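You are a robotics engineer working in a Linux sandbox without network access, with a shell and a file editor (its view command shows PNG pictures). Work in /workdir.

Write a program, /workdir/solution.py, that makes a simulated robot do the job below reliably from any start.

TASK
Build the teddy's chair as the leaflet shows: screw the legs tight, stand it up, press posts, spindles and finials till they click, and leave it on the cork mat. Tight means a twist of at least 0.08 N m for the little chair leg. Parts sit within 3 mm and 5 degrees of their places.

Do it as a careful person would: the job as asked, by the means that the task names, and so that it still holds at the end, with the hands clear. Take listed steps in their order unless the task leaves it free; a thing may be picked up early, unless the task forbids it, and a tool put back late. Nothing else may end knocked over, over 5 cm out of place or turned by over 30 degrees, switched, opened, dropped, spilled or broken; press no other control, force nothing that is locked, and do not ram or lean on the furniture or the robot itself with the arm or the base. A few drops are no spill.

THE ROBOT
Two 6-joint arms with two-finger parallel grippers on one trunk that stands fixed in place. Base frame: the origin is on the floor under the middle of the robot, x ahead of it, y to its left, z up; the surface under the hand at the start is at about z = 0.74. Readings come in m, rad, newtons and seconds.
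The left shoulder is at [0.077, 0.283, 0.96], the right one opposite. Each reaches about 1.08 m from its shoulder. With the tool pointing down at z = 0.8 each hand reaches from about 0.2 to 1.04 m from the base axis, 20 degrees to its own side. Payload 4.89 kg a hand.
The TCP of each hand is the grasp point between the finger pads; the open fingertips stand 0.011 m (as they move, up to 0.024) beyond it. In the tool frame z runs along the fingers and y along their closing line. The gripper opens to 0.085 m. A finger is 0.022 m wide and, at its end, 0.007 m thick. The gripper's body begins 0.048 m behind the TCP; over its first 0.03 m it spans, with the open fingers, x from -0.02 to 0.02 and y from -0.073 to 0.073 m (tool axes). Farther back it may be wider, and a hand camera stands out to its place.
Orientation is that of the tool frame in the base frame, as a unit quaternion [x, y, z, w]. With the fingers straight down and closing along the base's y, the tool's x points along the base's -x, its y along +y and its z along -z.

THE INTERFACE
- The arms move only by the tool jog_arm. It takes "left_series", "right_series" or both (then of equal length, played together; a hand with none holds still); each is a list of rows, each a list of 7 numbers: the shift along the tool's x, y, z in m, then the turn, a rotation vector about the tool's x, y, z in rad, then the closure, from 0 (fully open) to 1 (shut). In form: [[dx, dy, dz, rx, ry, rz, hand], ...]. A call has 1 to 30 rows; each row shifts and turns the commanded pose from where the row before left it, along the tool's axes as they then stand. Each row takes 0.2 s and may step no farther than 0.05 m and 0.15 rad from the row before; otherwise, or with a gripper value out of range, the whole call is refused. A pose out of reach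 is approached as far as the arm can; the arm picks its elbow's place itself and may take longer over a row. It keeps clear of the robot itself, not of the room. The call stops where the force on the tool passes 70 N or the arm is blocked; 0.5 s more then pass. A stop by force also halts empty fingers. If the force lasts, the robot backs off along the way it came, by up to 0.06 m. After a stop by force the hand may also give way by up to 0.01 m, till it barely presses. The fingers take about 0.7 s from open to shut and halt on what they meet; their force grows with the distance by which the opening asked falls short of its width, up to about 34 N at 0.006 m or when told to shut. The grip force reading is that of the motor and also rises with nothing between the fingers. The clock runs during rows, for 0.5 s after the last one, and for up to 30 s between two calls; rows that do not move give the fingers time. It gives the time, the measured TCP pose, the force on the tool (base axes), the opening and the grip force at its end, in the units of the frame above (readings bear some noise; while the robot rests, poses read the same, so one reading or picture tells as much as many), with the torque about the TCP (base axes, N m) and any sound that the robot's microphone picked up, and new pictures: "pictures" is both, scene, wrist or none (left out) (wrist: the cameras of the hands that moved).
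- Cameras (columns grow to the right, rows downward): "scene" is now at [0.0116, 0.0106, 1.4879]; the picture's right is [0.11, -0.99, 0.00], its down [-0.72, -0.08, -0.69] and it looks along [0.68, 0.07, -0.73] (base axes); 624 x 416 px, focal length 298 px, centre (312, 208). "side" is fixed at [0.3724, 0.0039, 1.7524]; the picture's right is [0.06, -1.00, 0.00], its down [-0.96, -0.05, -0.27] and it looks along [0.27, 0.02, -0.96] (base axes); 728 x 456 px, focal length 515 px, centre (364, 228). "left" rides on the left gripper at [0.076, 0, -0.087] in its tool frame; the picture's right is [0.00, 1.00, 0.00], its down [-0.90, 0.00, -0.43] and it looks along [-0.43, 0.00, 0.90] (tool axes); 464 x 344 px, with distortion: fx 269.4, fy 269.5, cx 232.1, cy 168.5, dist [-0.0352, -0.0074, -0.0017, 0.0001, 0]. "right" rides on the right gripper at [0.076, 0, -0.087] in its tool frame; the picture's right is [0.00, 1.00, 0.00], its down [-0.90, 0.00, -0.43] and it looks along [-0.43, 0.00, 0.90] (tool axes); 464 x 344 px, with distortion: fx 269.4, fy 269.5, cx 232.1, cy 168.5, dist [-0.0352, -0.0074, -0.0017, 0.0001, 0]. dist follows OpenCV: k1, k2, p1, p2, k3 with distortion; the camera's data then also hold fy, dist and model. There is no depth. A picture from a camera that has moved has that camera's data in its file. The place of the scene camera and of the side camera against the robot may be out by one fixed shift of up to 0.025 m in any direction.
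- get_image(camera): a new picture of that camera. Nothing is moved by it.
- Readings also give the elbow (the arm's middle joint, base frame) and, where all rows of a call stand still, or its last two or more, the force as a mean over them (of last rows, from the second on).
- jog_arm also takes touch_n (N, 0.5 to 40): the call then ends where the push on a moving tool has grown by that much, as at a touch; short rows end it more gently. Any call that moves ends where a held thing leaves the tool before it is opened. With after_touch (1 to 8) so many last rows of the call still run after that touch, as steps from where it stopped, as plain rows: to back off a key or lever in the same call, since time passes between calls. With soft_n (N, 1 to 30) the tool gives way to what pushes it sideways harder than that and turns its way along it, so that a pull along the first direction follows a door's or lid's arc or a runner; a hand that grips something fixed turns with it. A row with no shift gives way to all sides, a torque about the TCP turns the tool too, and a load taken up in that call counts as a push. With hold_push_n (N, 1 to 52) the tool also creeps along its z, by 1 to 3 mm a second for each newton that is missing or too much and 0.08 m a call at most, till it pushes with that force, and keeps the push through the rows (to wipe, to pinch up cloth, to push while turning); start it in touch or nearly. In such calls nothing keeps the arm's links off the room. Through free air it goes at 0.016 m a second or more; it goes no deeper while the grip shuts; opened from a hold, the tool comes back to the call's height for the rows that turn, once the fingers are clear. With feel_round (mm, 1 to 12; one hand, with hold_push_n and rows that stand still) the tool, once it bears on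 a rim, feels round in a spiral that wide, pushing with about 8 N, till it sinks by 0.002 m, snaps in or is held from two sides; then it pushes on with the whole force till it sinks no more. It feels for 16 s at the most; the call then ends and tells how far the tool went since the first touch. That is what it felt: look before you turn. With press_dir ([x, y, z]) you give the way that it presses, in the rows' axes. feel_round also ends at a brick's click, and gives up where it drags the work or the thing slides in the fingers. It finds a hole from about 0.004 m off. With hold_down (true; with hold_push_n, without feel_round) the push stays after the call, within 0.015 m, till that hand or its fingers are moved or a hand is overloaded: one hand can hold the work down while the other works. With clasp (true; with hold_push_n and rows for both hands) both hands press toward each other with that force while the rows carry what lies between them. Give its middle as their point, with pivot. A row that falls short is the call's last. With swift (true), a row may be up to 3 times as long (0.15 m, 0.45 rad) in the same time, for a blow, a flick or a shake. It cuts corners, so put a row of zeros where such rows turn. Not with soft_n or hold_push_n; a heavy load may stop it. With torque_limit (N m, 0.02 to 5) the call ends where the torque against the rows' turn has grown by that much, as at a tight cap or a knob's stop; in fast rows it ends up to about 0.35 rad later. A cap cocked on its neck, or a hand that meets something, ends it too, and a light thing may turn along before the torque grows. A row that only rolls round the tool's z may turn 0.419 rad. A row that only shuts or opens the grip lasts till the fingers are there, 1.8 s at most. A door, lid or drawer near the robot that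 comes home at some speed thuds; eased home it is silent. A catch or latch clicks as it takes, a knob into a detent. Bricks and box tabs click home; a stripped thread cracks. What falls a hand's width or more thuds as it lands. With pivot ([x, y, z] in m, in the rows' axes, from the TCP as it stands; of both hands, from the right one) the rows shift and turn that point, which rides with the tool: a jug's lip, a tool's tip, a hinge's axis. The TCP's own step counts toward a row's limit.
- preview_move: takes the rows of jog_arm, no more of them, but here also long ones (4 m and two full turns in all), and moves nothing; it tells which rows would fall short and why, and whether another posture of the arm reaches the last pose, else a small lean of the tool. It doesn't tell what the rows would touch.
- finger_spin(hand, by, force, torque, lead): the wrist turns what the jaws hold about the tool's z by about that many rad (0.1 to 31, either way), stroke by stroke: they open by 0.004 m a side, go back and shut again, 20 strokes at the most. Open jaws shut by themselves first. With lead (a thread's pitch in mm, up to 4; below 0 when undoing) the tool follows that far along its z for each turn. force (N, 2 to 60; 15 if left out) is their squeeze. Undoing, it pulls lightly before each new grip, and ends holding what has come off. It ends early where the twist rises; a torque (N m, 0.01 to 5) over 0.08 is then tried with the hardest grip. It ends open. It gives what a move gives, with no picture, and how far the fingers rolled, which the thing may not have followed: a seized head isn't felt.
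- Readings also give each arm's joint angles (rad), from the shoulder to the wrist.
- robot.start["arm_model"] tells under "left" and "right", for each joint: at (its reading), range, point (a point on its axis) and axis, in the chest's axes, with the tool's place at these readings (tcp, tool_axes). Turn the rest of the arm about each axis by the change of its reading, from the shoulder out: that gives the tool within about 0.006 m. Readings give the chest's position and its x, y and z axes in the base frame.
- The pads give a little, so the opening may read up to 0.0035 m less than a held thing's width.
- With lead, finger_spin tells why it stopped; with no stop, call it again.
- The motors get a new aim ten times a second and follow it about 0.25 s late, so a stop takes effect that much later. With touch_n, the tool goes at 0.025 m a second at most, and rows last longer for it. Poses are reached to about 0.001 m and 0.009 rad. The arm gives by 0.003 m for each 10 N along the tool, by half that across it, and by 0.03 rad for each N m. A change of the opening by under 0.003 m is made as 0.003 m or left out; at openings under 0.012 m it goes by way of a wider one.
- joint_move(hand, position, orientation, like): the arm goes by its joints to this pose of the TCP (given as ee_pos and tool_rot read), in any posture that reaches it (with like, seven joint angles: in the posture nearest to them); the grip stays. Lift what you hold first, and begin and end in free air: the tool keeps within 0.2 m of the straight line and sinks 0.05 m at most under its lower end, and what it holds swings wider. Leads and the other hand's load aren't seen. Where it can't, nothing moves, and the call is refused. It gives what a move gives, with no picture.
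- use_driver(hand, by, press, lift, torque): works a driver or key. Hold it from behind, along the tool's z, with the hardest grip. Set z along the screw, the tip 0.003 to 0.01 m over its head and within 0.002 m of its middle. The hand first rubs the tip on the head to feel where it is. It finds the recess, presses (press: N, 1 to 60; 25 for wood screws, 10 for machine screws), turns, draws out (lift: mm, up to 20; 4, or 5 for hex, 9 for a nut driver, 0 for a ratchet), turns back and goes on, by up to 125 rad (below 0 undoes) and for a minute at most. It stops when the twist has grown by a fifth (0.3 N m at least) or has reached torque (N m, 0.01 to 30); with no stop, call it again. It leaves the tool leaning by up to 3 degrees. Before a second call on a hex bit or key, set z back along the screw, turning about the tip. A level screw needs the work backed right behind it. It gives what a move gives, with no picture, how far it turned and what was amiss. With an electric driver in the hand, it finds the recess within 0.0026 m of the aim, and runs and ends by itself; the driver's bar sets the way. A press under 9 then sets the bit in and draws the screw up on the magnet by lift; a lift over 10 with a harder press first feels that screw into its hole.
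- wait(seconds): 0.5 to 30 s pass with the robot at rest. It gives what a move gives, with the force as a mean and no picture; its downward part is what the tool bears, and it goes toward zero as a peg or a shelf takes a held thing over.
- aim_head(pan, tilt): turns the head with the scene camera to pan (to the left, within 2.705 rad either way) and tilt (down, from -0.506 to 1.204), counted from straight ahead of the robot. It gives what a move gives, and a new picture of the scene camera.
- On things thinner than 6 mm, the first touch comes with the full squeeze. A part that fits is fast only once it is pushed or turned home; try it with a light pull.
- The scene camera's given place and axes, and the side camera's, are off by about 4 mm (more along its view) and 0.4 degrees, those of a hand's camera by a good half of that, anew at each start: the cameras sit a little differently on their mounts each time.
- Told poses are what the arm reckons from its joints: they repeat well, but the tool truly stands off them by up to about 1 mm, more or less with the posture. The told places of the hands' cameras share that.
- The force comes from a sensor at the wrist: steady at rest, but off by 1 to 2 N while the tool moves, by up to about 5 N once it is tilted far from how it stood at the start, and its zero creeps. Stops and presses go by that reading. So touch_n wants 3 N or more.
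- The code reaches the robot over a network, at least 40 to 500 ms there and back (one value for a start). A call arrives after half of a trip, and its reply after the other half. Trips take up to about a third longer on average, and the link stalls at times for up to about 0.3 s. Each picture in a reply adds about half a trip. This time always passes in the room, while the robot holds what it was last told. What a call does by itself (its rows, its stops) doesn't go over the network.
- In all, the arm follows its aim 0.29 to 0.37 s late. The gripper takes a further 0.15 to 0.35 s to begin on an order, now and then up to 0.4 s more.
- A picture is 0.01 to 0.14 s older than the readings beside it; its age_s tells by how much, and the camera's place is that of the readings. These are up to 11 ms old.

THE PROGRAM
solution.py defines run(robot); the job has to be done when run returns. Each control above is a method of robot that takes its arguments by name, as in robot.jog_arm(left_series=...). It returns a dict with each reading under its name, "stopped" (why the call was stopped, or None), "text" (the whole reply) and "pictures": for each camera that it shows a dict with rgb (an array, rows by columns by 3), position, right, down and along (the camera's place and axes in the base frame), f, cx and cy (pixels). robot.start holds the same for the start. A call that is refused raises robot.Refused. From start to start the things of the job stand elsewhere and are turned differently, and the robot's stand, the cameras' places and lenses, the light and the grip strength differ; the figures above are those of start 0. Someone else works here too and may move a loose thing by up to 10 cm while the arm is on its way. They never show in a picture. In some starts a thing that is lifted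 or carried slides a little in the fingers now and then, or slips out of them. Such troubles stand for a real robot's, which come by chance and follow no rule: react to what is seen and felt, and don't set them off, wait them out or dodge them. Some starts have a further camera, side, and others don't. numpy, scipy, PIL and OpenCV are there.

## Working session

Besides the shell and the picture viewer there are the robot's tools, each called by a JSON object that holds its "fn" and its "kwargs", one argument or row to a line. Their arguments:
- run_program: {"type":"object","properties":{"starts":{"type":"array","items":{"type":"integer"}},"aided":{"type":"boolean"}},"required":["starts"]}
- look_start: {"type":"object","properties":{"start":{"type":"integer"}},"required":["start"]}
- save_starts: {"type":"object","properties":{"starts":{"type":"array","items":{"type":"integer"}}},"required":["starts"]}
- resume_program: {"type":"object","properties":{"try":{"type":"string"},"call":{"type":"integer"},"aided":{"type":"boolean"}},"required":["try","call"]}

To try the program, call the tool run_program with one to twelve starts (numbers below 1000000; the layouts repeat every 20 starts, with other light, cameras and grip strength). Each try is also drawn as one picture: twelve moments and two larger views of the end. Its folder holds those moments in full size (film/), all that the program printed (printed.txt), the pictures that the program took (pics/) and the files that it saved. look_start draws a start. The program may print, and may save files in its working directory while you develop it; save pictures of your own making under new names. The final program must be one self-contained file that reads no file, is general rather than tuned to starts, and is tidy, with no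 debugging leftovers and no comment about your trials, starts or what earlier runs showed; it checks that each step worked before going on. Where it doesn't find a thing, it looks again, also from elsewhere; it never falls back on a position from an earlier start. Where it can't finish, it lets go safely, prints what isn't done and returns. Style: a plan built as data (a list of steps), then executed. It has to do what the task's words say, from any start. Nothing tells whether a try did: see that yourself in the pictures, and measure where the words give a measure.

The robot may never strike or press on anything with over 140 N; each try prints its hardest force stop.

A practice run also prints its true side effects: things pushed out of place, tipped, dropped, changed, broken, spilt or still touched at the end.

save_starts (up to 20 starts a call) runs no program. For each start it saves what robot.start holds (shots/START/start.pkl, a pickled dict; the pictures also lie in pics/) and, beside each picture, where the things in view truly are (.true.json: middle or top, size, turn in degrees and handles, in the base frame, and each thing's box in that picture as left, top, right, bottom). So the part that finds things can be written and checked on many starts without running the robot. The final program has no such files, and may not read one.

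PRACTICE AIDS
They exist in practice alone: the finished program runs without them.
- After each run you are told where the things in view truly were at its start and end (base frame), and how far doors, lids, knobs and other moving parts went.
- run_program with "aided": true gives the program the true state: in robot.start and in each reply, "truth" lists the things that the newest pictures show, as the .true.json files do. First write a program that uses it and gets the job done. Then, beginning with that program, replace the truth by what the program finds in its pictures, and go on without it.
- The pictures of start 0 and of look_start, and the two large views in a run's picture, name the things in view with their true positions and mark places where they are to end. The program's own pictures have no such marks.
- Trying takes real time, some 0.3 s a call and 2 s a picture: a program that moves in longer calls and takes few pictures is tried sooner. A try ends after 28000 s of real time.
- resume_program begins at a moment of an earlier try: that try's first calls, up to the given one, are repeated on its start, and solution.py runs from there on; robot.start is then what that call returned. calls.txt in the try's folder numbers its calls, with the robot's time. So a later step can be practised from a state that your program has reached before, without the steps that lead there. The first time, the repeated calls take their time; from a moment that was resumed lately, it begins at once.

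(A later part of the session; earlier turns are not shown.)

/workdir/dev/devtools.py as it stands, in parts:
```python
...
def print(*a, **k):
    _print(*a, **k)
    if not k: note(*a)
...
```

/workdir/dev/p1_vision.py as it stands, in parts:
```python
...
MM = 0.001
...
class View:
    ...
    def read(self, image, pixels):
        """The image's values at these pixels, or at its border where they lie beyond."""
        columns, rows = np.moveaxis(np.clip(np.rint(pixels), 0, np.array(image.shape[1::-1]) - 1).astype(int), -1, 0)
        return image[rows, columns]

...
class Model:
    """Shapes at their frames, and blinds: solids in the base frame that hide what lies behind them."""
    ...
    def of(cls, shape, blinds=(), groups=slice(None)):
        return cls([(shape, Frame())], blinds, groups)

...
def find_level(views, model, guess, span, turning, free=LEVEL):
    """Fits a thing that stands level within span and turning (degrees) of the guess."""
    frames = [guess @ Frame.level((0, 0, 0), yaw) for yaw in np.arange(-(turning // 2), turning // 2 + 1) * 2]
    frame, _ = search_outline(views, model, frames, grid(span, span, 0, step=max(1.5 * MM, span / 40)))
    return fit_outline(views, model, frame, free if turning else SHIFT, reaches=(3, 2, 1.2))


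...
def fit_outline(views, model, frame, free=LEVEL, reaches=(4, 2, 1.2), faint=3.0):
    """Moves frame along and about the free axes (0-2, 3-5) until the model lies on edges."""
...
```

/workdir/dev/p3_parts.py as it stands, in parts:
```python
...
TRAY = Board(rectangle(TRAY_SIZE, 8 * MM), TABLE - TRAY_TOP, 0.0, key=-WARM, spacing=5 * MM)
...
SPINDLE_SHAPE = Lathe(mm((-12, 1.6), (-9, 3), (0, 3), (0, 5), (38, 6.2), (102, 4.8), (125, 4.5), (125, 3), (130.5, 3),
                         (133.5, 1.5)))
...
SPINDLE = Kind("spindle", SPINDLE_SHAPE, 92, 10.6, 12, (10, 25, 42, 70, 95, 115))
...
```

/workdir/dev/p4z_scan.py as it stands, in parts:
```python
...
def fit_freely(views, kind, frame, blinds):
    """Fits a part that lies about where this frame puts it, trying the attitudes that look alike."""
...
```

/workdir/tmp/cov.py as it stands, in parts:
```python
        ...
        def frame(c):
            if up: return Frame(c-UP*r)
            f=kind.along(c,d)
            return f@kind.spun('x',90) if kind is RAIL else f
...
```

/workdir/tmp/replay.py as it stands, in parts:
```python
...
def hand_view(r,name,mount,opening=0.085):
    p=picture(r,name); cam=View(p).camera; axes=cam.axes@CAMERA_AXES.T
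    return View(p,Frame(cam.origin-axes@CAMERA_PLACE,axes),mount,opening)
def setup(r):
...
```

```bash
cd /workdir && ls runs/058_start89 dev tmp/*.py; sed -n 826,1022p solution.py; sed -n 420,531p solution.py
```

```text
tmp/a1.py
tmp/a2.py
tmp/a3.py
tmp/a4.py
tmp/a5.py
tmp/a6.py
tmp/a7.py
tmp/a8.py
tmp/a9.py
tmp/ax1.py
tmp/ax2.py
tmp/c1.py
tmp/cl.py
tmp/clean.py
tmp/clean_028.py
tmp/clean_044.py
tmp/clean_048.py
tmp/clean_053.py
tmp/clean_056.py
tmp/clean_058.py
tmp/collect.py
tmp/cov.py
tmp/cov2.py
tmp/cov3.py
tmp/cov4.py
tmp/dbg1.py
tmp/dbg2.py
tmp/drops.py
tmp/e1.py
tmp/e2.py
tmp/e3.py
tmp/e4.py
tmp/e49.py
tmp/e5.py
tmp/e50.py
tmp/e51.py
tmp/e6.py
tmp/ed56.py
tmp/ed57.py
tmp/exp1.py
tmp/exp2.py
tmp/f1.py
tmp/h1.py
tmp/h2.py
tmp/h3.py
tmp/h4.py
tmp/h5.py
tmp/held_views.py
tmp/l1.py
tmp/l2.py
tmp/lf1.py
tmp/lf2.py
tmp/lf3.py
tmp/lf4.py
tmp/m1.py
tmp/mem1.py
tmp/moved.py
tmp/moved2.py
tmp/mv.py
tmp/n1.py
tmp/pass_cmp.py
tmp/probe.py
tmp/probe58.py
tmp/probe58b.py
tmp/prof.py
tmp/r1.py
tmp/railset.py
tmp/replay.py
tmp/s1.py
tmp/s2.py
tmp/sheet.py
tmp/sol_keep.py
tmp/t.py
tmp/t1.py
tmp/t10.py
tmp/t16.py
tmp/t2.py
tmp/t23.py
tmp/t38.py
tmp/tab.py
tmp/tail.py
tmp/tail_hand.py
tmp/tail_leg.py
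tmp/tail_under.py
tmp/tip.py
tmp/turns.py
tmp/tw.py
tmp/tw2.py
tmp/x1.py
tmp/x2.py
tmp/x3.py
tmp/x4.py
tmp/x5.py
tmp/x6.py
tmp/y1.py
tmp/y2.py
tmp/y3.py
tmp/y4.py
tmp/y5.py
tmp/y6.py
tmp/y7.py

dev:
ba1.py
build.sh
cases.py
devtools.py
e1.py
e10.py
e11.py
e12.py
e13.py
e14.py
e15.py
e16.py
e17.py
e2.py
e3.py
e4.py
e5.py
e6.py
e7.py
e8.py
e9.py
ed.py
final.py
lib0.py
lint.py
mont.py
off.py
old
p1_vision.py
p2_arm.py
p3_parts.py
p4_bench.py
p4z_scan.py
p5_search.py
p5z_mover.py
p6_handling.py
p7_fitting.py
p8_job.py
profs.py
profs2.py
reach.py
rs.sh
show.sh
slides.py
t1.py
views.py
vis.py

runs/058_start89:
calls.txt
film
film.png
pics
printed.txt
solution.py
TRAY_SIZE = mm(250, 190)


def rectangle(size, radius):
    return np.array([[x * size[0] / 2, y * size[1] / 2, radius] for x, y in ((1, 1), (-1, 1), (-1, -1), (1, -1))])


MAT = Board(rectangle(MAT_SIZE, MM), TABLE - MAT_TOP, 0.0, spacing=6 * MM)
TABLE_TOP = Board(rectangle(mm(4000, 4000), MM), TABLE - 0.1, TABLE, spacing=1.0)
FINGER = Board(rectangle(mm(22, 8), MM), -20 * MM, FINGER_REACH)
HAND_SHAPE = Lathe(mm((-300, 100), (0, 100)), spacing=50 * MM)
LEAFLET = Board(rectangle(mm(297, 420), MM), -2 * MM, 0.0, key=-WARM, spacing=8 * MM)
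LEAFLET_STAND = Board(rectangle(mm(297, 420), MM), -60 * MM, 0.0, spacing=30 * MM)
LEAFLET_SLANT = Frame(UP * 2 * MM, turn("y", -61.5)) @ Frame(mm(148.5, 0, 0))
LEAFLET_MODEL = Model([(LEAFLET, LEAFLET_SLANT)])
TRAY = Board(rectangle(TRAY_SIZE, 8 * MM), TABLE - TRAY_TOP, 0.0, key=-WARM, spacing=5 * MM)

# The seat's frame lies on whichever face is up, with x toward the chair's back.
SEAT_THICKNESS = 18 * MM
SEAT_CORNERS = mm([80, 85, 22], [-80, 85, 36], [-80, -85, 36], [80, -85, 22])
LEG_HOLES = mm([-42, 48, 3], [42, -48, 3], [-42, -48, 3], [42, 48, 3])
BACK_HOLES = mm([58, -66, 5.5], [58, 66, 5.5])
FRONT_HOLES = mm([-35, -66, 5.5], [-35, 66, 5.5])
SPINDLE_HOLES = mm([58, -32, 3.5], [58, 0, 3.5], [58, 32, 3.5])
OTHER_FACE = Frame(-UP * SEAT_THICKNESS, turn("x", 180))
SEAT_UNDERSIDE = Board(SEAT_CORNERS, -SEAT_THICKNESS, 0.0, LEG_HOLES, spacing=6 * MM)
SEAT_FACE = Board(SEAT_CORNERS, -SEAT_THICKNESS, 0.0, [*BACK_HOLES, *FRONT_HOLES, *SPINDLE_HOLES], spacing=6 * MM)

POST_FOOT = [(-12, 3.2), (-8.5, 5), (0, 5), (0, 8.5), (4, 8.5), (10, 7), (24, 8.8), (45, 6.1), (53, 8.5), (60, 8.5)]
POST_HEAD = [(110, 6), (125, 6), (125, 4), (136.5, 4), (140, 2.5)]
ARMREST_HEIGHT, RAIL_HEIGHT, RAIL_THICKNESS = mm(60, 125, 26)
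BIG_HOLE = mm(51.5, 0, 0)

LEG_SHAPE = Lathe(mm((-9, 3), (0, 3), (0, 10), (4, 9.8), (11, 8.2), (15, 10), (17.5, 10.2), (22, 8.7), (32, 9.6),
                     (45, 11.2), (55, 10.4), (66, 8.7), (76, 7.9), (79.5, 10.3), (83, 8.3), (88, 9.4), (125, 6.6)))
SEAT_HEIGHT = LEG_SHAPE.top + SEAT_THICKNESS
LEG_COLLAR_SHAPE = Lathe(np.c_[LEG_SHAPE.heights, LEG_SHAPE.radii][:8], 0.8 * MM)
BACK_POST_SHAPE = Lathe(mm(*POST_FOOT, (60, 6), *POST_HEAD))
POST_HEAD_SHAPE = Lathe(mm(*POST_HEAD), spacing=0.5 * MM)
ARM_POST_SHAPE = Lathe(mm(*POST_FOOT, (60, 4), (66.5, 4), (70, 2.5)), spacing=2 * MM)
SPINDLE_SHAPE = Lathe(mm((-12, 1.6), (-9, 3), (0, 3), (0, 5), (38, 6.2), (102, 4.8), (125, 4.5), (125, 3), (130.5, 3),
                         (133.5, 1.5)))
FINIAL_SHAPE = Lathe(mm((0, 8), (4, 8), (6, 6), (11, 8.9), (15, 9.3), (19.5, 8), (23, 4.6), (24.5, 1.5)), MM)
ARMREST_SHAPE = Board(mm([64.5, 11.2, 10], [-64.5, 13.7, 12], [-64.5, -13.7, 12], [64.5, -11.2, 10]), 0.0, 10 * MM,
                      holes=mm([-41.5, 0, 4.5]), bores=mm([51.5, 0, 6.5]), spacing=3 * MM)
RAIL_PEGS = [(Lathe(mm((0, 3), (6.5, 3), (8, 2)), 1.5 * MM), Frame(mm(x, 0, 26))) for x in (-66, 66)]
RAIL_SHAPE = Board(rectangle(mm(168, 18), 6 * MM), 0.0, RAIL_THICKNESS, pegs=RAIL_PEGS, spacing=3 * MM)
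PEG_TIP_SHAPE = Board(rectangle(mm(3.8, 3.8), 1.85 * MM), -0.01 * MM, 0.0, key=BLUE, spacing=0.4 * MM)
HELD_RAIL_MODEL = Model([(RAIL_SHAPE, Frame()), (PEG_TIP_SHAPE, Frame(mm(66, 0, 34)))])


class Kind:
    """A sort of part; the measures are given in mm.

    Hold is the TCP's height over its foot in the usual grip, which has the camera on its +x side.
    Width is what the jaws read there, and lead the height over its place at which it first meets
    the chair. Spots are places along its length to take it by when it lies. Slack is the room
    that is left under it in case it slides in the fingers.
    """

    def __init__(self, name, shape, hold, width, lead, spots):
        self.name, self.shape, self.spots = name, shape, mm(*spots)
        self.hold, self.width, self.lead = mm(hold, width, lead)
        self.grip = Frame(UP * self.hold, pointing_down(180))
        self.round = isinstance(shape, Lathe)
        self.lengthwise = np.eye(3)[np.argmax(shape.half)]
        self.middle, self.length = shape.centre @ self.lengthwise, 2 * shape.half.max()
        self.stands = shape.bottom == 0
        self.slack = 22 * MM if self.stands else shape.top - self.hold + 18 * MM
        self.girth = np.median(np.interp(self.line()[:, 2], shape.heights, shape.radii) if self.round else shape.half)

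    def spun(self, axis, degrees):
        """The part turned about its middle, in its own frame."""
        axes = turn(axis, degrees)
        return Frame(self.shape.centre - axes @ self.shape.centre, axes)

    def likenesses(self):
        """Turns that leave the part the same."""
        if self.round:
            return [self.spun("z", yaw) for yaw in (0, 180, 90, -90)]
        return [Frame(), self.spun("z" if self.shape.pegs else "x", 180)]

    def likest(self, frame, wanted):
        """Of the frames that put the part as this one does, the one that is turned most like wanted."""
        if self.round:
            (a, b, _), (c, d, _), _ = frame.axes.T @ wanted.axes
            return frame.turned("z", np.degrees(np.arctan2(c - b, a + d)))
        return min((frame @ likeness for likeness in self.likenesses()), key=wanted.angle_to)

    def is_at(self, frame, place):
        """Whether the part, found at this frame, sits in this place."""
        return (np.abs(place.local(frame.origin) / [1, 1, 2]).max() < 2 * MM
                and self.likest(frame, place).angle_to(place) < 6)

    def is_usual(self, grip):
        """Whether the part can be fitted when the tool has this frame in the part's."""
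        usual = self.grip.inverse()
        miss = self.grip @ self.likest(grip.inverse(), usual)
        play = (5 + (25 if self.stands else 35) * self.lengthwise) * MM
        return miss.angle_to(Frame()) < 10 and np.all(np.abs(miss.origin) < play)

    @cached_property
    def attitudes(self):
        """Turns that leave the part looking much the same."""
        if not self.round:
            return [self.spun("x", roll) @ self.spun("y", flip) for roll in range(0, 180, 15) for flip in (0, 180)]
        if self.length > 4 * self.girth:
            return [Frame(), self.spun("y", 180)]
        return [Frame(), *(self.spun("yz", (tilt, heading)) for tilt in (55, 90, 125) for heading in range(0, 360, 24))]

    def along(self, centre, lengthwise):
        """A frame that puts its middle at this point and its length this way."""
        side = unit(np.cross(UP, lengthwise) + 1e-9 * np.cross((1, 0, 0), lengthwise))
        up = np.cross(lengthwise, side)
        axes = np.c_[-up, side, lengthwise] if self.round else np.c_[lengthwise, side, up]
        return Frame(centre - axes @ self.shape.centre, axes)

    def line(self, count=12):
        """Points from end to end along its middle."""
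        return self.shape.centre + np.linspace(-1, 1, count)[:, None] * self.lengthwise * self.shape.half

    def extent(self, frame):
        """How low and how high it reaches when it is at this frame."""
        reach = np.abs(frame.axes[2]) * self.shape.half
        reach = np.hypot(*reach[:2]) + reach[2] if self.round else reach.sum()
        return frame(self.shape.centre)[2] + np.array([-reach, reach])

    def nearest_side(self, direction):
        """The way out of its long side or its top that is nearest to this one, in its own frame."""
        if self.round and direction[2] < 0.9:
            return unit(direction * [1, 1, 0])
        k = 1 + np.argmax(np.abs(direction[1:]))
        return np.eye(3)[k] * np.sign(direction[k])


LEG = Kind("leg", LEG_SHAPE, 85, 20.4, 9, (10, 25, 42, 65, 85, 110))
BACK_POST = Kind("back post", BACK_POST_SHAPE, 97, 11.6, 12, (2, 14, 24, 52, 75, 97, 118))
ARM_POST = Kind("short post", ARM_POST_SHAPE, 42, 16.5, 12, (0, 24, 55))
ARMREST = Kind("armrest", ARMREST_SHAPE, 22, 25.5, 80, (-50, -25, 0, 25, 50))
SPINDLE = Kind("spindle", SPINDLE_SHAPE, 92, 10.6, 12, (10, 25, 42, 70, 95, 115))
RAIL = Kind("top rail", RAIL_SHAPE, 28, 17.7, 15, (-46, -20, 0, 20, 46))
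FINIAL = Kind("finial", FINIAL_SHAPE, 26, 18.2, 8, (-6, 15))


class Part:
    """A part with its slot in the frame of its tray and its home in the frame of the seat.

    Stray is where it was last known to be, if not in its slot, hunts how often the table has been
    searched for it, and turned how far it is screwed in.
    """

    def __init__(self, kind, tray, slot, home):
        self.kind, self.tray, self.hand = kind, tray, tray
        self.slot, self.home = (Frame.level(mm(*pose[:3]), pose[3]) for pose in (slot, home))
        self.stray, self.hunts, self.turned = None, 0, 0.0
        self.lost = self.fitted = False


def kit():
    """All parts in the leaflet's order; slots and homes are x, y, z in mm and a yaw."""
    return [
        Part(LEG, "left", (20, -10, 0, 180), (-42, 48, 0, 180)),
        Part(LEG, "left", (20, 55, 0, 180), (42, -48, 0, 180)),
        Part(LEG, "left", (85, -10, 0, 180), (-42, -48, 0, 180)),
        Part(LEG, "left", (85, 55, 0, 180), (42, 48, 0, 180)),
        Part(BACK_POST, "right", (90, 60, 0, 180), (58, -66, 0, 0)),
        Part(BACK_POST, "right", (90, -60, 0, 180), (58, 66, 0, 0)),
        Part(ARM_POST, "right", (-25, 60, 0, 180), (-35, -66, 0, -90)),
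        Part(ARM_POST, "right", (-25, -60, 0, 180), (-35, 66, 0, 90)),
        Part(ARMREST, "left", (-45, 20, 8, 90), (6.5, 66, 60, 0)),
        Part(ARMREST, "left", (45, -68, 8, 0), (6.5, -66, 60, 0)),
        Part(SPINDLE, "right", (33, 60, 0, 180), (58, -32, 0, 90)),
        Part(SPINDLE, "right", (33, -60, 0, 180), (58, 0, 0, 90)),
        Part(SPINDLE, "right", (60, 0, 0, 180), (58, 32, 0, 90)),
        Part(RAIL, "right", (-90, 0, 0, 90), (58, 0, 125, 90)),
        Part(FINIAL, "left", (-98, -45, 0, 180), (58, 66, 151, 0)),
        Part(FINIAL, "left", (-98, 45, 0, 180), (58, -66, 151, 0)),
    ]


# ---------------------------------------------------------------- knowing the table

PARKING_HEIGHT = 1.08


def shows_seat(fit):
    """Whether a fit of the chair is good, both as a whole and along the seat's rim."""
    return min(fit.share, fit.shares[0]) > 0.45 and fit.share + fit.shares[0] > 1.05


def fit_tipped(view, model, guess):
    """Fits a chair that has tipped a little, as it does with a foot off the mat."""
    frames = [guess.turned("xy", tilt[:2]) for tilt in grid(4, 4, 0, step=2)]
    frame, _ = search_outline([view], model, frames, grid(15 * MM, 15 * MM, 0, step=1.5 * MM))
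    return fit_outline([view], model, frame, (0, 1, 3, 4, 5), (3, 2, 1.5, 1.2))


Fit = namedtuple("Fit", "frame share shares")
SHIFT = (0, 1)
LEVEL = (0, 1, 5)
FLOATING = (0, 1, 2, 5)


def grid(*spans, step):
    """All shifts up to the given spans along x, y and z."""
    lines = [np.arange(-int(span / step), int(span / step) + 1) * step for span in spans]
    return np.stack(np.meshgrid(*lines), axis=-1).reshape(-1, 3)


def rate_outline(views, model, frame, shifts):
    """For each shift of the frame, how well the outline runs along edges of the views: 0 to 1."""
    total = 0.0
    for view in views:
        edges = model.outline(frame, view.camera.origin)
        points = frame(np.concatenate([e.points for e in edges]))
        tangents = np.concatenate([e.tangents for e in edges]) @ frame.axes.T
        run = (view.project(points + MM * tangents) - view.project(points)) @ [1, 1j]
        wanted = np.exp(-2j * np.angle(run)) / max(len(run), 1)
        total -= np.concatenate([(view.read(view.edges, view.project(points + batch[:, None])) @ wanted).real
                                 for batch in np.array_split(shifts, 1 + len(shifts) // 50)])
    return total / len(views)


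def search_outline(views, model, frames, shifts):
    """The best of the frames with the best of the shifts, and its rating."""
    ratings = np.array([rate_outline(views, model, frame, shifts) for frame in frames])
    k, n = np.unravel_index(np.argmax(ratings), ratings.shape)
    return frames[k].shifted(shifts[n]), ratings[k, n]


def find_level(views, model, guess, span, turning, free=LEVEL):
    """Fits a thing that stands level within span and turning (degrees) of the guess."""
    frames = [guess @ Frame.level((0, 0, 0), yaw) for yaw in np.arange(-(turning // 2), turning // 2 + 1) * 2]
    frame, _ = search_outline(views, model, frames, grid(span, span, 0, step=max(1.5 * MM, span / 40)))
    return fit_outline(views, model, frame, free if turning else SHIFT, reaches=(3, 2, 1.2))


def measure_edges(view, frame, edges, reach):
    """For each edge point: its place, the way across it, and the offset and strength found."""
    points = frame(edges.points)
    across = unit(np.cross(points - view.camera.origin, edges.tangents @ frame.axes.T))
    across *= np.sign(np.sum(across * (edges.outward @ frame.axes.T), axis=1))[:, None]
    pixel = view.pixel_size(points)
    count = int(np.ceil(3 * reach / view.pixel_size(frame.origin))) + 2
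    step = (reach / (count - 2))
    line = points[:, None] + np.arange(-count - 4, count + 5)[:, None] * step * across[:, None]
    slope = -gaussian_filter1d(view.colours(line), 1.5, axis=1, order=1)[:, 4:-4]
    slope = np.linalg.norm(slope, axis=-1) if edges.key is None else slope @ edges.key
    peak = 1 + np.argmax(slope[:, 1:-1], axis=1)
    low, mid, high = (slope[np.arange(len(peak)), peak + k] for k in (-1, 0, 1))
    bend = np.minimum(low - 2 * mid + high, -1e-6)
    offset = (peak - count + np.clip((low - high) / (2 * bend), -1, 1)) * step
    strength = np.where((mid >= low) & (mid >= high), mid * pixel / step, 0)
    seen = view.shows(line[:, count + 4 + np.array([-4, 0, 4])]).all(axis=1)
    return points, across, offset, strength, pixel, seen


def fit_outline(views, model, frame, free=LEVEL, reaches=(4, 2, 1.2), faint=3.0):
    """Moves frame along and about the free axes (0-2, 3-5) until the model lies on edges."""
    free = list(free)
    for reach in mm(*reaches):
        found = [(k, measure_edges(view, frame, edges, reach)) for view in views
                 for k, edges in enumerate(model.outline(frame, view.camera.origin))]
        group = np.concatenate([np.full(len(m[0]), k) for k, m in found])
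        points, across, offset, strength, pixel, seen = (
            np.concatenate(column) for column in zip(*(m for _, m in found)))
        usable = seen & (strength > faint)
        motion = np.c_[across, np.cross(points - frame.origin, across)]
        motion = np.c_[motion[:, :3] @ frame.axes, motion[:, 3:] @ frame.axes][:, free]
        swell = np.eye(found[-1][0] + 1)[group]
        design, wanted = np.c_[motion, swell] / pixel[:, None], offset / pixel
        prior = np.diag([1 / (10 * MM) if axis < 3 else 1 / 0.1 for axis in free]
                        + [1 / (0.15 * MM)] * swell.shape[1])
        change = np.zeros(design.shape[1])
        for width in np.geomspace(max(reach / np.median(pixel), 0.6), 0.4, 8):
            weight = usable / (1 + ((wanted - design @ change) / width) ** 2) ** 2
            normal = design.T @ (design * weight[:, None]) + prior ** 2
            change = np.linalg.solve(normal, design.T @ (weight * wanted))
        twist = np.zeros(6)
        twist[free] = change[:len(free)]
        frame = frame @ Frame(twist[:3], Rotation.from_rotvec(twist[3:]).as_matrix())
    good = usable & (np.abs(wanted - design @ change) < 0.8)
    shares = (good @ swell) / np.maximum(seen @ swell, 0.5 * swell.sum(axis=0) + 0.1)
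    return Fit(frame, good.sum() / max(seen.sum(), 0.3 * len(seen), 1), shares)


# ---------------------------------------------------------------- arms

FULL_OPENING = 85 * MM
FINGER_REACH = 24 * MM
ARM_LENGTH = 0.817
WRIST_ASIDE, WRIST_BEHIND, WRIST_ABOVE = 0.127, 0.1, 0.242
ROLL_RANGE = 168
GIVE = 0.3 * MM
SINKING_PACE = 22 * MM

# Twist is the last joint's turn from its middle in degrees, spare how much farther the arm could
# stretch, and joints are the middles of the wrist's housings.
Posture = namedtuple("Posture", "twist spare joints")


# Cuts across the fingers: the way back from their tips, half the thickness, half the width when
# shut and when open, and the radius of the balls that are set there.
HAND_CUTS = mm((0, 11, 7, 49, 1), (9, 9, 8, 50, 4), (18, 9, 10, 52, 4), (28, 9, 10, 52, 4), (38, 16, 13, 55, 4),
               (46, 16, 27, 69, 4), (56, 16, 35, 70, 4), (68, 16, 46, 70, 4), (82, 16, 58, 70, 4), (94, 16, 60, 70, 4),
               (106, 16, 44, 68, 4))


@lru_cache
```

```bash
cd /workdir && cat tmp/replay.py | head -70; cat runs/058_start89/pics/472_right.json; sed -n 120,243p solution.py; sed -n 812,826p solution.py; sed -n 1186,1221p solution.py
```

```text
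# offline: calibration of an unaided run from its saved pictures
exec(open('/workdir/dev/off.py').read())
exec(''.join(open(f).read() for f in sorted(glob.glob('/workdir/dev/p[4-9]*.py'))))
import json
from PIL import Image
def truth(*a,**k): pass
def picture(r,name):
    p=json.load(open(f'/workdir/runs/{r}/pics/{name}.json')); p['rgb']=np.array(Image.open(f'/workdir/runs/{r}/pics/{name}.png').convert('RGB')); return p
def hand_view(r,name,mount,opening=0.085):
    p=picture(r,name); cam=View(p).camera; axes=cam.axes@CAMERA_AXES.T
    return View(p,Frame(cam.origin-axes@CAMERA_PLACE,axes),mount,opening)
def setup(r):
    names=sorted((os.path.basename(f)[:-4] for f in glob.glob(f'/workdir/runs/{r}/pics/*.png')),key=lambda n:int(n.split('_')[0]))
    names=iter(n for n in names if not n.startswith('000'))
    class R: pass
    rb=R(); rb.start={'time_s':0}
    for s,sg in (('left',1),('right',-1)): rb.start.update({s+'_gripper_width':0.085,s+'_ee_pos':[0.5,0.5*sg,1.08],s+'_tool_rot':[0,1,0,0]})
    j=Job(rb)
    j.body.do=lambda *a,**k:{'pictures':{'scene':picture(r,next(names))}}
    j.park=lambda arm:None
    for arm in j.arms.values():
        arm.travel=lambda *a:None
        arm.look=lambda arm=arm:hand_view(r,next(names),arm.mount)
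    cache=f'/workdir/tmp/setup_{r}.pkl'
    if not os.path.exists(cache):
        j.survey(); j.calibrate('right'); j.find_tray('right'); j.calibrate('left'); j.find_tray('left')
        pickle.dump([(f.origin,f.axes) for f in (j.left.mount,j.right.mount,j.mat,j.leaflet,j.trays['left'],j.trays['right'],j.seat)],open(cache,'wb'))
    j.left.mount,j.right.mount,j.mat,j.leaflet,j.trays['left'],j.trays['right'],j.seat=(Frame(*x) for x in pickle.load(open(cache,'rb')))
    return j
def at_rail(r,xy,yaw):
    j=setup(r); j.standing=True; j.seat=Frame.level([*xy,MAT_TOP+SEAT_HEIGHT],yaw+90)
    for p in j.parts[:13]: p.fitted=True
    return j
{"position": [0.6804, -0.4644, 1.0278], "right": [-0.0041, 1.0, 0.0018], "down": [0.9054, 0.003, 0.4245], "along": [0.4245, 0.0033, -0.9054], "f": 269.4, "cx": 232.1, "cy": 168.5, "fy": 269.5, "dist": [-0.0352, -0.0074, -0.0017, 0.0001, 0], "model": "radial", "age_s": 0.02}class View:
    """A picture with its camera. A hand camera's view also knows the tool and its opening."""

    def __init__(self, picture, tool=None, mount=None, opening=None):
        self.rgb = np.asarray(picture["rgb"], np.float32)
        self.focal = np.array([picture["f"], picture.get("fy", picture["f"])])
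        self.centre = np.array([picture["cx"], picture["cy"]])
        self.lens = np.array(picture.get("dist", np.zeros(5)), float)
        axes = np.array([picture[key] for key in ("right", "down", "along")], float).T
        self.camera = Frame(picture["position"], Rotation.from_matrix(axes).as_matrix())
        self.tool, self.opening = None, opening
        if tool is not None:
            self.tool = Frame(tool.origin, self.camera.axes @ CAMERA_AXES.T)
            self.camera = self.tool @ mount

    def project(self, points, camera=None):
        local = (camera or self.camera).local(points)
        depth = np.maximum(local[..., 2], 1e-6)
        x, y = np.clip(local[..., 0] / depth, -2, 2), np.clip(local[..., 1] / depth, -2, 2)
        k1, k2, p1, p2, k3 = self.lens
        square = x * x + y * y
        gain = 1 + np.minimum(square, 2) * (k1 + np.minimum(square, 2) * (k2 + k3))
        bent = np.stack([x * gain + 2 * p1 * x * y + p2 * (square + 2 * x * x),
                         y * gain + p1 * (square + 2 * y * y) + 2 * p2 * x * y], axis=-1)
        return self.centre + self.focal * bent

    def colours(self, points):
        pixels = self.project(points)
        where = [pixels[..., 1], pixels[..., 0]]
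        return np.stack([map_coordinates(self.rgb[..., c], where, order=1, mode="nearest")
                         for c in range(3)], axis=-1)

    def shows(self, points, margin=2):
        """Whether the points lie in the picture and are not behind the fingers."""
        pixels = self.project(points)
        size = np.array(self.rgb.shape[1::-1]) - 1
        seen = np.all((pixels >= margin) & (pixels <= size - margin), axis=-1)
        if self.tool is None:
            return seen
        eye = self.tool.local(self.camera.origin)
        ray = self.tool.local(points) - eye
        for face in mm(13, 0, -13):
            share = (face - eye[0]) / np.minimum(ray[..., 0], -1e-6)
            side = np.abs(eye[1] + share * ray[..., 1]) - self.opening / 2
            back = 27 * MM - (eye[2] + share * ray[..., 2])
            seen &= ~((share < 1) & (back > 0) & (side > -2 * MM) & (side < 12 * MM + 0.7 * back))
        return seen

    def rays(self, pixels):
        matrix = np.array([[self.focal[0], 0, self.centre[0]], [0, self.focal[1], self.centre[1]], [0, 0, 1]])
        flat = cv2.undistortPoints(np.array(pixels, float).reshape(-1, 1, 2), matrix, self.lens)[:, 0]
        return unit(np.c_[flat, np.ones(len(flat))] @ self.camera.axes.T).reshape(*np.shape(pixels)[:-1], 3)

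    @cached_property
    def all_rays(self):
        return self.rays(np.stack(np.indices(self.rgb.shape[:2])[::-1], axis=-1))

    @cached_property
    def clear(self):
        """For each pixel, whether it shows the room and not the fingers."""
        return self.shows(self.camera.origin + 0.3 * self.all_rays)

    @cached_property
    def edges(self):
        """For each pixel a complex number: up to 1 at a clear edge, at twice its normal's angle."""
        logs = cv2.GaussianBlur(np.log(self.rgb + 16), (0, 0), 0.8)
        slope = np.gradient(logs, axis=1) + 1j * np.gradient(logs, axis=0)
        field = np.sum(slope ** 2, axis=-1) / (np.sum(np.abs(slope) ** 2, axis=-1) + 0.03 ** 2) * self.clear
        real, imaginary = (cv2.GaussianBlur(part, (0, 0), 0.7) for part in (field.real, field.imag))
        return real + 1j * imaginary

    def read(self, image, pixels):
        """The image's values at these pixels, or at its border where they lie beyond."""
        columns, rows = np.moveaxis(np.clip(np.rint(pixels), 0, np.array(image.shape[1::-1]) - 1).astype(int), -1, 0)
        return image[rows, columns]

    def pixel_size(self, points):
        return np.linalg.norm(points - self.camera.origin, axis=-1) / self.focal[0]


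class Map:
    """A view redrawn from straight above, true to scale in the plane of its centre."""

    def __init__(self, view, centre, half, cell):
        self.cell = cell
        counts = np.round(np.broadcast_to(half, 2) / cell).astype(int)
        x, y = np.mgrid[-counts[0]:counts[0] + 1, -counts[1]:counts[1] + 1] * cell
        self.points = centre + np.stack([x, y, np.zeros_like(x)], axis=-1)
        self.rgb = view.colours(self.points)
        self.seen = view.shows(self.points)


def tints(rgb):
    """Blue and green against red, on a log scale: shade hardly changes them."""
    logs = np.log(rgb + 6.0)
    return logs[..., 2] - logs[..., 0], logs[..., 1] - logs[..., 0]


def match_rectangle(chart, mask, size):
    """The level frame of the rectangle that best covers the mask, and the share it fills."""
    image = np.where(chart.seen, np.where(mask, 1.0, -1.0), 0.0).astype(np.float32)
    reach = int((np.hypot(*size) / 2 + 20 * MM) / chart.cell)
    x, y = np.mgrid[-reach:reach + 1, -reach:reach + 1] * chart.cell
    best = (-np.inf, None)
    for yaw in np.arange(-90, 90, 3.0):
        cos, sin = np.cos(np.radians(yaw)), np.sin(np.radians(yaw))
        outside = np.maximum(np.abs(x * cos + y * sin) - size[0] / 2,
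                             np.abs(y * cos - x * sin) - size[1] / 2)
        inner, rim = outside < 0, (outside >= 0) & (outside < 15 * MM)
        kernel = (inner / inner.sum() - 0.5 * rim / rim.sum()).astype(np.float32)
        score = cv2.filter2D(image, -1, kernel, borderType=cv2.BORDER_CONSTANT)
        peak = np.unravel_index(np.argmax(score), score.shape)
        if score[peak] > best[0]:
            best = (score[peak], Frame.level(chart.points[peak], yaw))
    return best[1], (best[0] + 0.5) / 2


# ---------------------------------------------------------------- shapes

# Points on an outline. The key is the colour mix that drops on the outer side; without a key
# any change of colour counts.
Edges = namedtuple("Edges", "points tangents outward key")


                             orientation=Rotation.from_matrix(target.axes).as_quat().tolist())
        check(not reply["stopped"], f"the {self.side} arm met something: {reply['stopped']}")

    def look(self):
        reply = self.play([self.row()], pictures="wrist")
        return View(reply["pictures"][self.side], self.tool, self.mount, self.opening)


# ---------------------------------------------------------------- the kit

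TABLE = 0.74
MAT_TOP = TABLE + 4 * MM
TRAY_TOP = TABLE + 20 * MM
MAT_SIZE = mm(206, 246)
TRAY_SIZE = mm(250, 190)
    def calibrate(self, side):
        """Finds how a hand camera truly sits, from views of the seat's holes all round."""
        arm = self.arms[side]
        arm.aim_opening(FULL_OPENING)
        views, sights = [self.find_seat(arm)], []
        for yaw, height in ((-70, 190), (-120, 95), (0, 95), (120, 95), (70, 190)):
            axes = pointing_down(arm.bearing(self.seat.origin) + yaw)
            arm.travel(arm.within_reach(Frame(self.seat.origin + mm(0, 0, height), axes)), 0.0)
            view = arm.look()
            seat = find_level([view], Model.of(SEAT_UNDERSIDE), self.seat, 15 * MM, 2, FLOATING).frame
            for k, hole in enumerate(LEG_HOLES * [1, 1, 0], 1):
                fit = fit_outline([view], Model.of(SEAT_UNDERSIDE, groups=slice(k, k + 1)), seat, SHIFT, (2.5, 1.5))
                if fit.shares[0] > 0.8:
                    sights.append((view, hole, view.project(fit.frame(hole))))
            views.append(view)
        check(len(sights) >= 12, "too few of the seat's holes were seen")

        def unpack(values):
            mount = Frame(CAMERA_PLACE + values[:3], CAMERA_AXES @ Rotation.from_rotvec(values[3:6]).as_matrix())
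            return mount, self.seat @ Frame.level([*values[6:8], 0], np.degrees(values[8]))

        def misses(values):
            mount, seat = unpack(values)
            errors = [view.project(seat(hole), view.tool @ mount) - pixel for view, hole, pixel in sights]
            return np.r_[np.ravel(errors), values[:3] * 0.2 / (2 * MM), values[3:6] * 0.2 / 0.005]

        result = least_squares(misses, np.zeros(9), loss="soft_l1", f_scale=0.3, x_scale=MM)
        check(np.percentile(np.abs(result.fun), 80) < 0.6, "the views of the seat do not agree")
        arm.mount, self.seat = unpack(result.x)
        for view in views:
            view.camera = view.tool @ arm.mount
        fit = find_level(views, Model.of(MAT), self.mat, 60 * MM, 6)
        if fit.share > 0.3:
            self.mat = fit.frame
        self.leaflet = find_level(views, LEAFLET_MODEL, self.leaflet, 45 * MM, 4).frame
```

```bash
cd /workdir && python3 - <<'E'
from PIL import Image, ImageDraw
import glob
fs=sorted(glob.glob('runs/058_start89/film/*.png'))[6:]
ims=[Image.open(f).convert('RGB') for f in fs]
w,h=ims[0].size; print(w,h)
s=min(1,600/w); w,h=int(w*s),int(h*s)
M=Image.new('RGB',(3*w,2*h))
for k,(i,f) in enumerate(zip(ims,fs)):
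    i=i.resize((w,h)); ImageDraw.Draw(i).text((5,5),f[-12:],fill=(255,255,0)); M.paste(i,(k%3*w,k//3*h))
M.save('tmp/b3.png')
E
```

```text
640 400
```

View /workdir/tmp/b3.png

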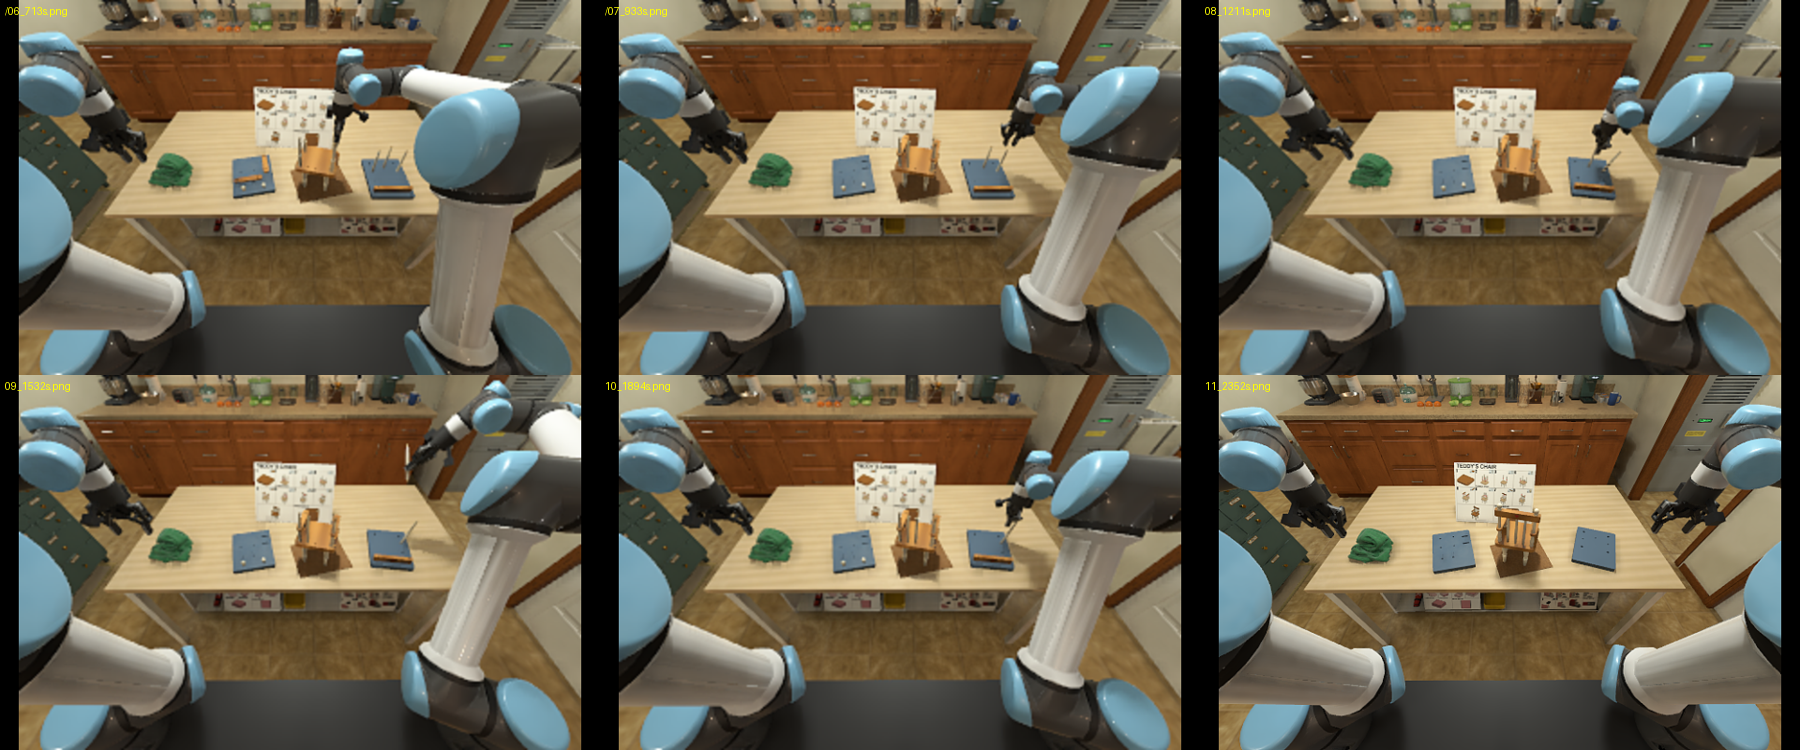

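```bash
cd /workdir && cat > tmp/tr89.py <<'E'
exec(open('/workdir/tmp/replay.py').read())
r='058_start89'; j=setup(r)
t0=j.trays['right']; print('start',t0.origin.round(4),round(t0.yaw,1))
for n in (448,472,474,496,499,503,536,538,542,574,576,581,613,615,619,667,669,696,698,702,747,749,753,785,791,830,832,836,867,930):
    try: v=hand_view(r,f'{n}_right',j.right.mount)
    except FileNotFoundError: continue
    fit=find_level([v],Model.of(TRAY),t0,40*MM,24)
    print(n,((fit.frame.origin-t0.origin)*1000).round(1),round(fit.frame.yaw-t0.yaw,1),round(fit.share,2))
# the look that called the slot empty
for p in j.parts[:11]: p.fitted=True
part=j.parts[11]
v=hand_view(r,'472_right',j.right.mount,0.029)
fit=fit_outline([v],Model.of(TRAY),t0); j.trays['right']=fit.frame
guess=j.trays['right']@part.slot
f=find_level([v],Model.of(SPINDLE_SHAPE),guess,6*MM,0); print('level fit',f.share,((f.frame.origin-guess.origin)*1000).round(1))
f=fit_freely([v,hand_view(r,'474_right',j.right.mount,0.029),hand_view(r,'505_right',j.right.mount),hand_view(r,'507_right',j.right.mount)],SPINDLE,guess,[])
print('free fit',f.share,((f.frame.origin-guess.origin)*1000).round(1),f.frame.tilt)
E
timeout 500 python3 tmp/tr89.py; sed -n 505,668p runs/058_start89/calls.txt | tr '\n' ';' | sed 's/ s jog_arm//g' | fold -w 200
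```

```text
survey [696. -92. 750.] mm, yaw 15.00, tilt 0.00 {'left': [736. 232. 760.] mm, yaw 12.00, tilt 0.00, 'right': [ 720. -408.  760.] mm, yaw -0.00, tilt 0.00} [0.95 0.62 0.69]
find seat [(np.float64(0.99), np.float64(0.98)), (np.float64(0.88), np.float64(0.8)), (np.float64(0.49), np.float64(0.76)), (np.float64(0.44), np.float64(0.66))] [707.1 -90.9 758.8] mm, yaw 14.32, tilt 0.00 [696. -92. 762.] mm, yaw 15.00, tilt 0.00
calib right 20 [-0.51  2.28 -0.72] [-0.24 -0.04 -0.13] [0.09 0.17 0.35]
mat Fit(frame=[708.1 -88.6 744. ] mm, yaw 14.34, tilt 0.00, share=np.float64(0.8286558345642541), shares=array([0.83])) [708.1 -88.7 762. ] mm, yaw 14.38, tilt 0.00
leaflet [955.4   1.9 740. ] mm, yaw -4.49, tilt 0.00
tray right Fit(frame=[ 720.2 -404.9  760. ] mm, yaw 0.02, tilt 0.00, share=np.float64(0.9810126582278481), shares=array([0.98]))
find seat [(np.float64(0.95), np.float64(0.96)), (np.float64(0.85), np.float64(0.77)), (np.float64(0.49), np.float64(0.67)), (np.float64(0.47), np.float64(0.62))] [706.7 -88.1 760.7] mm, yaw 14.47, tilt 0.00 [708.1 -88.7 762. ] mm, yaw 14.38, tilt 0.00
calib left 20 [ 0.38 -0.28  0.49] [-0.21 -0.1  -0.04] [0.07 0.16 0.31]
mat Fit(frame=[706.6 -89.1 744. ] mm, yaw 14.42, tilt 0.00, share=np.float64(0.8698224852071006), shares=array([0.87])) [706.8 -89.4 762. ] mm, yaw 14.45, tilt 0.00
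leaflet [957.7  43.6 740. ] mm, yaw -4.19, tilt 0.00
tray left Fit(frame=[742.  237.2 760. ] mm, yaw 12.38, tilt 0.00, share=np.float64(0.9878787878787879), shares=array([0.99]))
start [ 0.72 -0.4   0.76] 0.0
448 [-0.2  0.1  0. ] 0.1 0.89
472 [-0.4 -0.4  0. ] -0.0 0.93
474 [-0.2 -0.   0. ] 0.0 0.82
496 [-0.1 -0.2  0. ] 0.1 0.98
499 [-0.9 -1.1  0. ] -0.2 0.96
503 [-0.3 -0.6  0. ] -0.0 0.72
536 [  6.2 -19.3   0. ] -7.9 0.98
538 [  5.9 -18.9   0. ] -7.7 0.94
542 [  6.4 -16.4   0. ] -8.0 0.8
574 [ 12.5 -19.9   0. ] -7.7 0.97
576 [ 12.6 -20.9   0. ] -7.5 0.97
581 [ 12.2 -19.2   0. ] -7.7 0.91
613 [ 27.8 -20.4   0. ] -7.5 0.99
615 [ 28.5 -21.2   0. ] -7.6 0.98
619 [ 27.7 -20.4   0. ] -7.5 0.72
667 [ 28.  -20.5   0. ] -7.5 0.89
669 [ 27.7 -20.1   0. ] -7.5 0.76
696 [ 27.9 -20.4   0. ] -7.6 0.98
698 [ 28.2 -20.9   0. ] -7.6 0.97
702 [ 28.1 -20.4   0. ] -7.5 0.74
747 [ 28.3 -20.3   0. ] -7.6 0.99
749 [ 28.  -20.2   0. ] -7.6 0.97
753 [ 28.  -20.1   0. ] -7.6 0.81
785 [ -0.5 -38.6   0. ] -19.4 0.47
791 [ -0.  -37.6   0. ] -20.0 0.56
830 [  1. -39.   0.] -19.4 0.47
832 [  3.1 -40.2   0. ] -19.4 0.53
836 [  2.  -39.8   0. ] -19.3 0.29
867 [  0.4 -38.7   0. ] -19.4 0.39
930 [ 41.5 -41.6   0. ] -19.4 0.57
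level fit 0.4235294117647059 [ 0.4 -0.   0. ]
freely [(1.24, 0.68), (0.99, 0.51)]
free fit 0.6847457627118644 [ 0.9 -0.1 -0.6] 0.17486025903572155
505 1240.7;506 1243.3;507 1244.3;508 1246.0;509 1246.9;510 1248.8;511 1249.8;512 1252.4;513 1253.3;514 1256.2;515 1259.5;516 1261.3;517 1264.1;518 1265.0;519 1267.9;520 1268.8;521 1270.5;522 1271.4;52
3 1273.3;524 1274.2;525 1277.5;526 1279.4;527 1309.5;528 1310.4;529 1316.5;530 1317.4;531 1354.2;532 1356.2;533 1360.6;534 1365.4;535 1368.5;536 1372.1;537 1373.1;538 1376.7;539 1380.8;540 1381.7;541 
1384.4;542 1385.4;543 1388.5;544 1390.3;545 1391.9;546 1392.9;547 1394.9;548 1395.9;549 1398.6;550 1400.4;551 1402.6;552 1405.4;553 1406.3;554 1409.0;555 1410.0;556 1412.4;557 1413.4;558 1415.1;559 14
16.0;560 1418.1;561 1419.0;562 1421.0;563 1422.0;564 1452.5;565 1453.5;566 1460.1;567 1461.1;568 1467.9;569 1468.9;570 1475.6;571 1476.5;572 1510.5;573 1513.3;574 1516.5;575 1521.9;576 1522.8;577 1523
.8;578 1525.3;579 1527.3;580 1532.5;581 1537.1;582 1539.3;583 1542.8;584 1544.6;585 1547.2;586 1548.2;587 1550.3;588 1551.6;589 1552.5;590 1553.5;591 1558.7;592 1560.2;593 1561.6;594 1563.4;595 1567.7
;596 1574.6;597 1577.8;598 1578.7;599 1580.1;600 1585.1;601 1588.4;602 1590.4;603 1591.6;604 1592.6;605 1594.1;606 1595.7;607 1599.4;608 1602.9;609 1603.9;610 1606.6;611 1607.6;612 1611.1;613 1612.1;6
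14 1614.8;615 1615.7;616 1619.7;617 1621.6;618 1626.1;619 1629.0;620 1630.0;621 1632.7;622 1633.7;623 1636.8;624 1638.6;625 1640.2;626 1641.2;627 1643.3;628 1644.2;629 1646.1;630 1647.0;631 1649.0;632
 1652.7;633 1654.5;634 1657.1;635 1658.1;636 1660.5;637 1661.5;638 1663.2;639 1664.1;640 1666.2;641 1667.1;642 1669.1;643 1670.0;644 1699.5;645 1700.5;646 1707.1;647 1708.1;648 1715.3;649 1716.6;650 1
717.6;651 1723.2;652 1724.2;653 1729.4;654 1730.3;655 1736.0;656 1736.9;657 1742.9;658 1743.9;659 1749.5;660 1750.5;661 1752.5 s wait;662 1754.1 s wait;663 1755.7;664 1758.0;665 1761.1;666 1762.9;667 
1766.7;668 1771.3;
```

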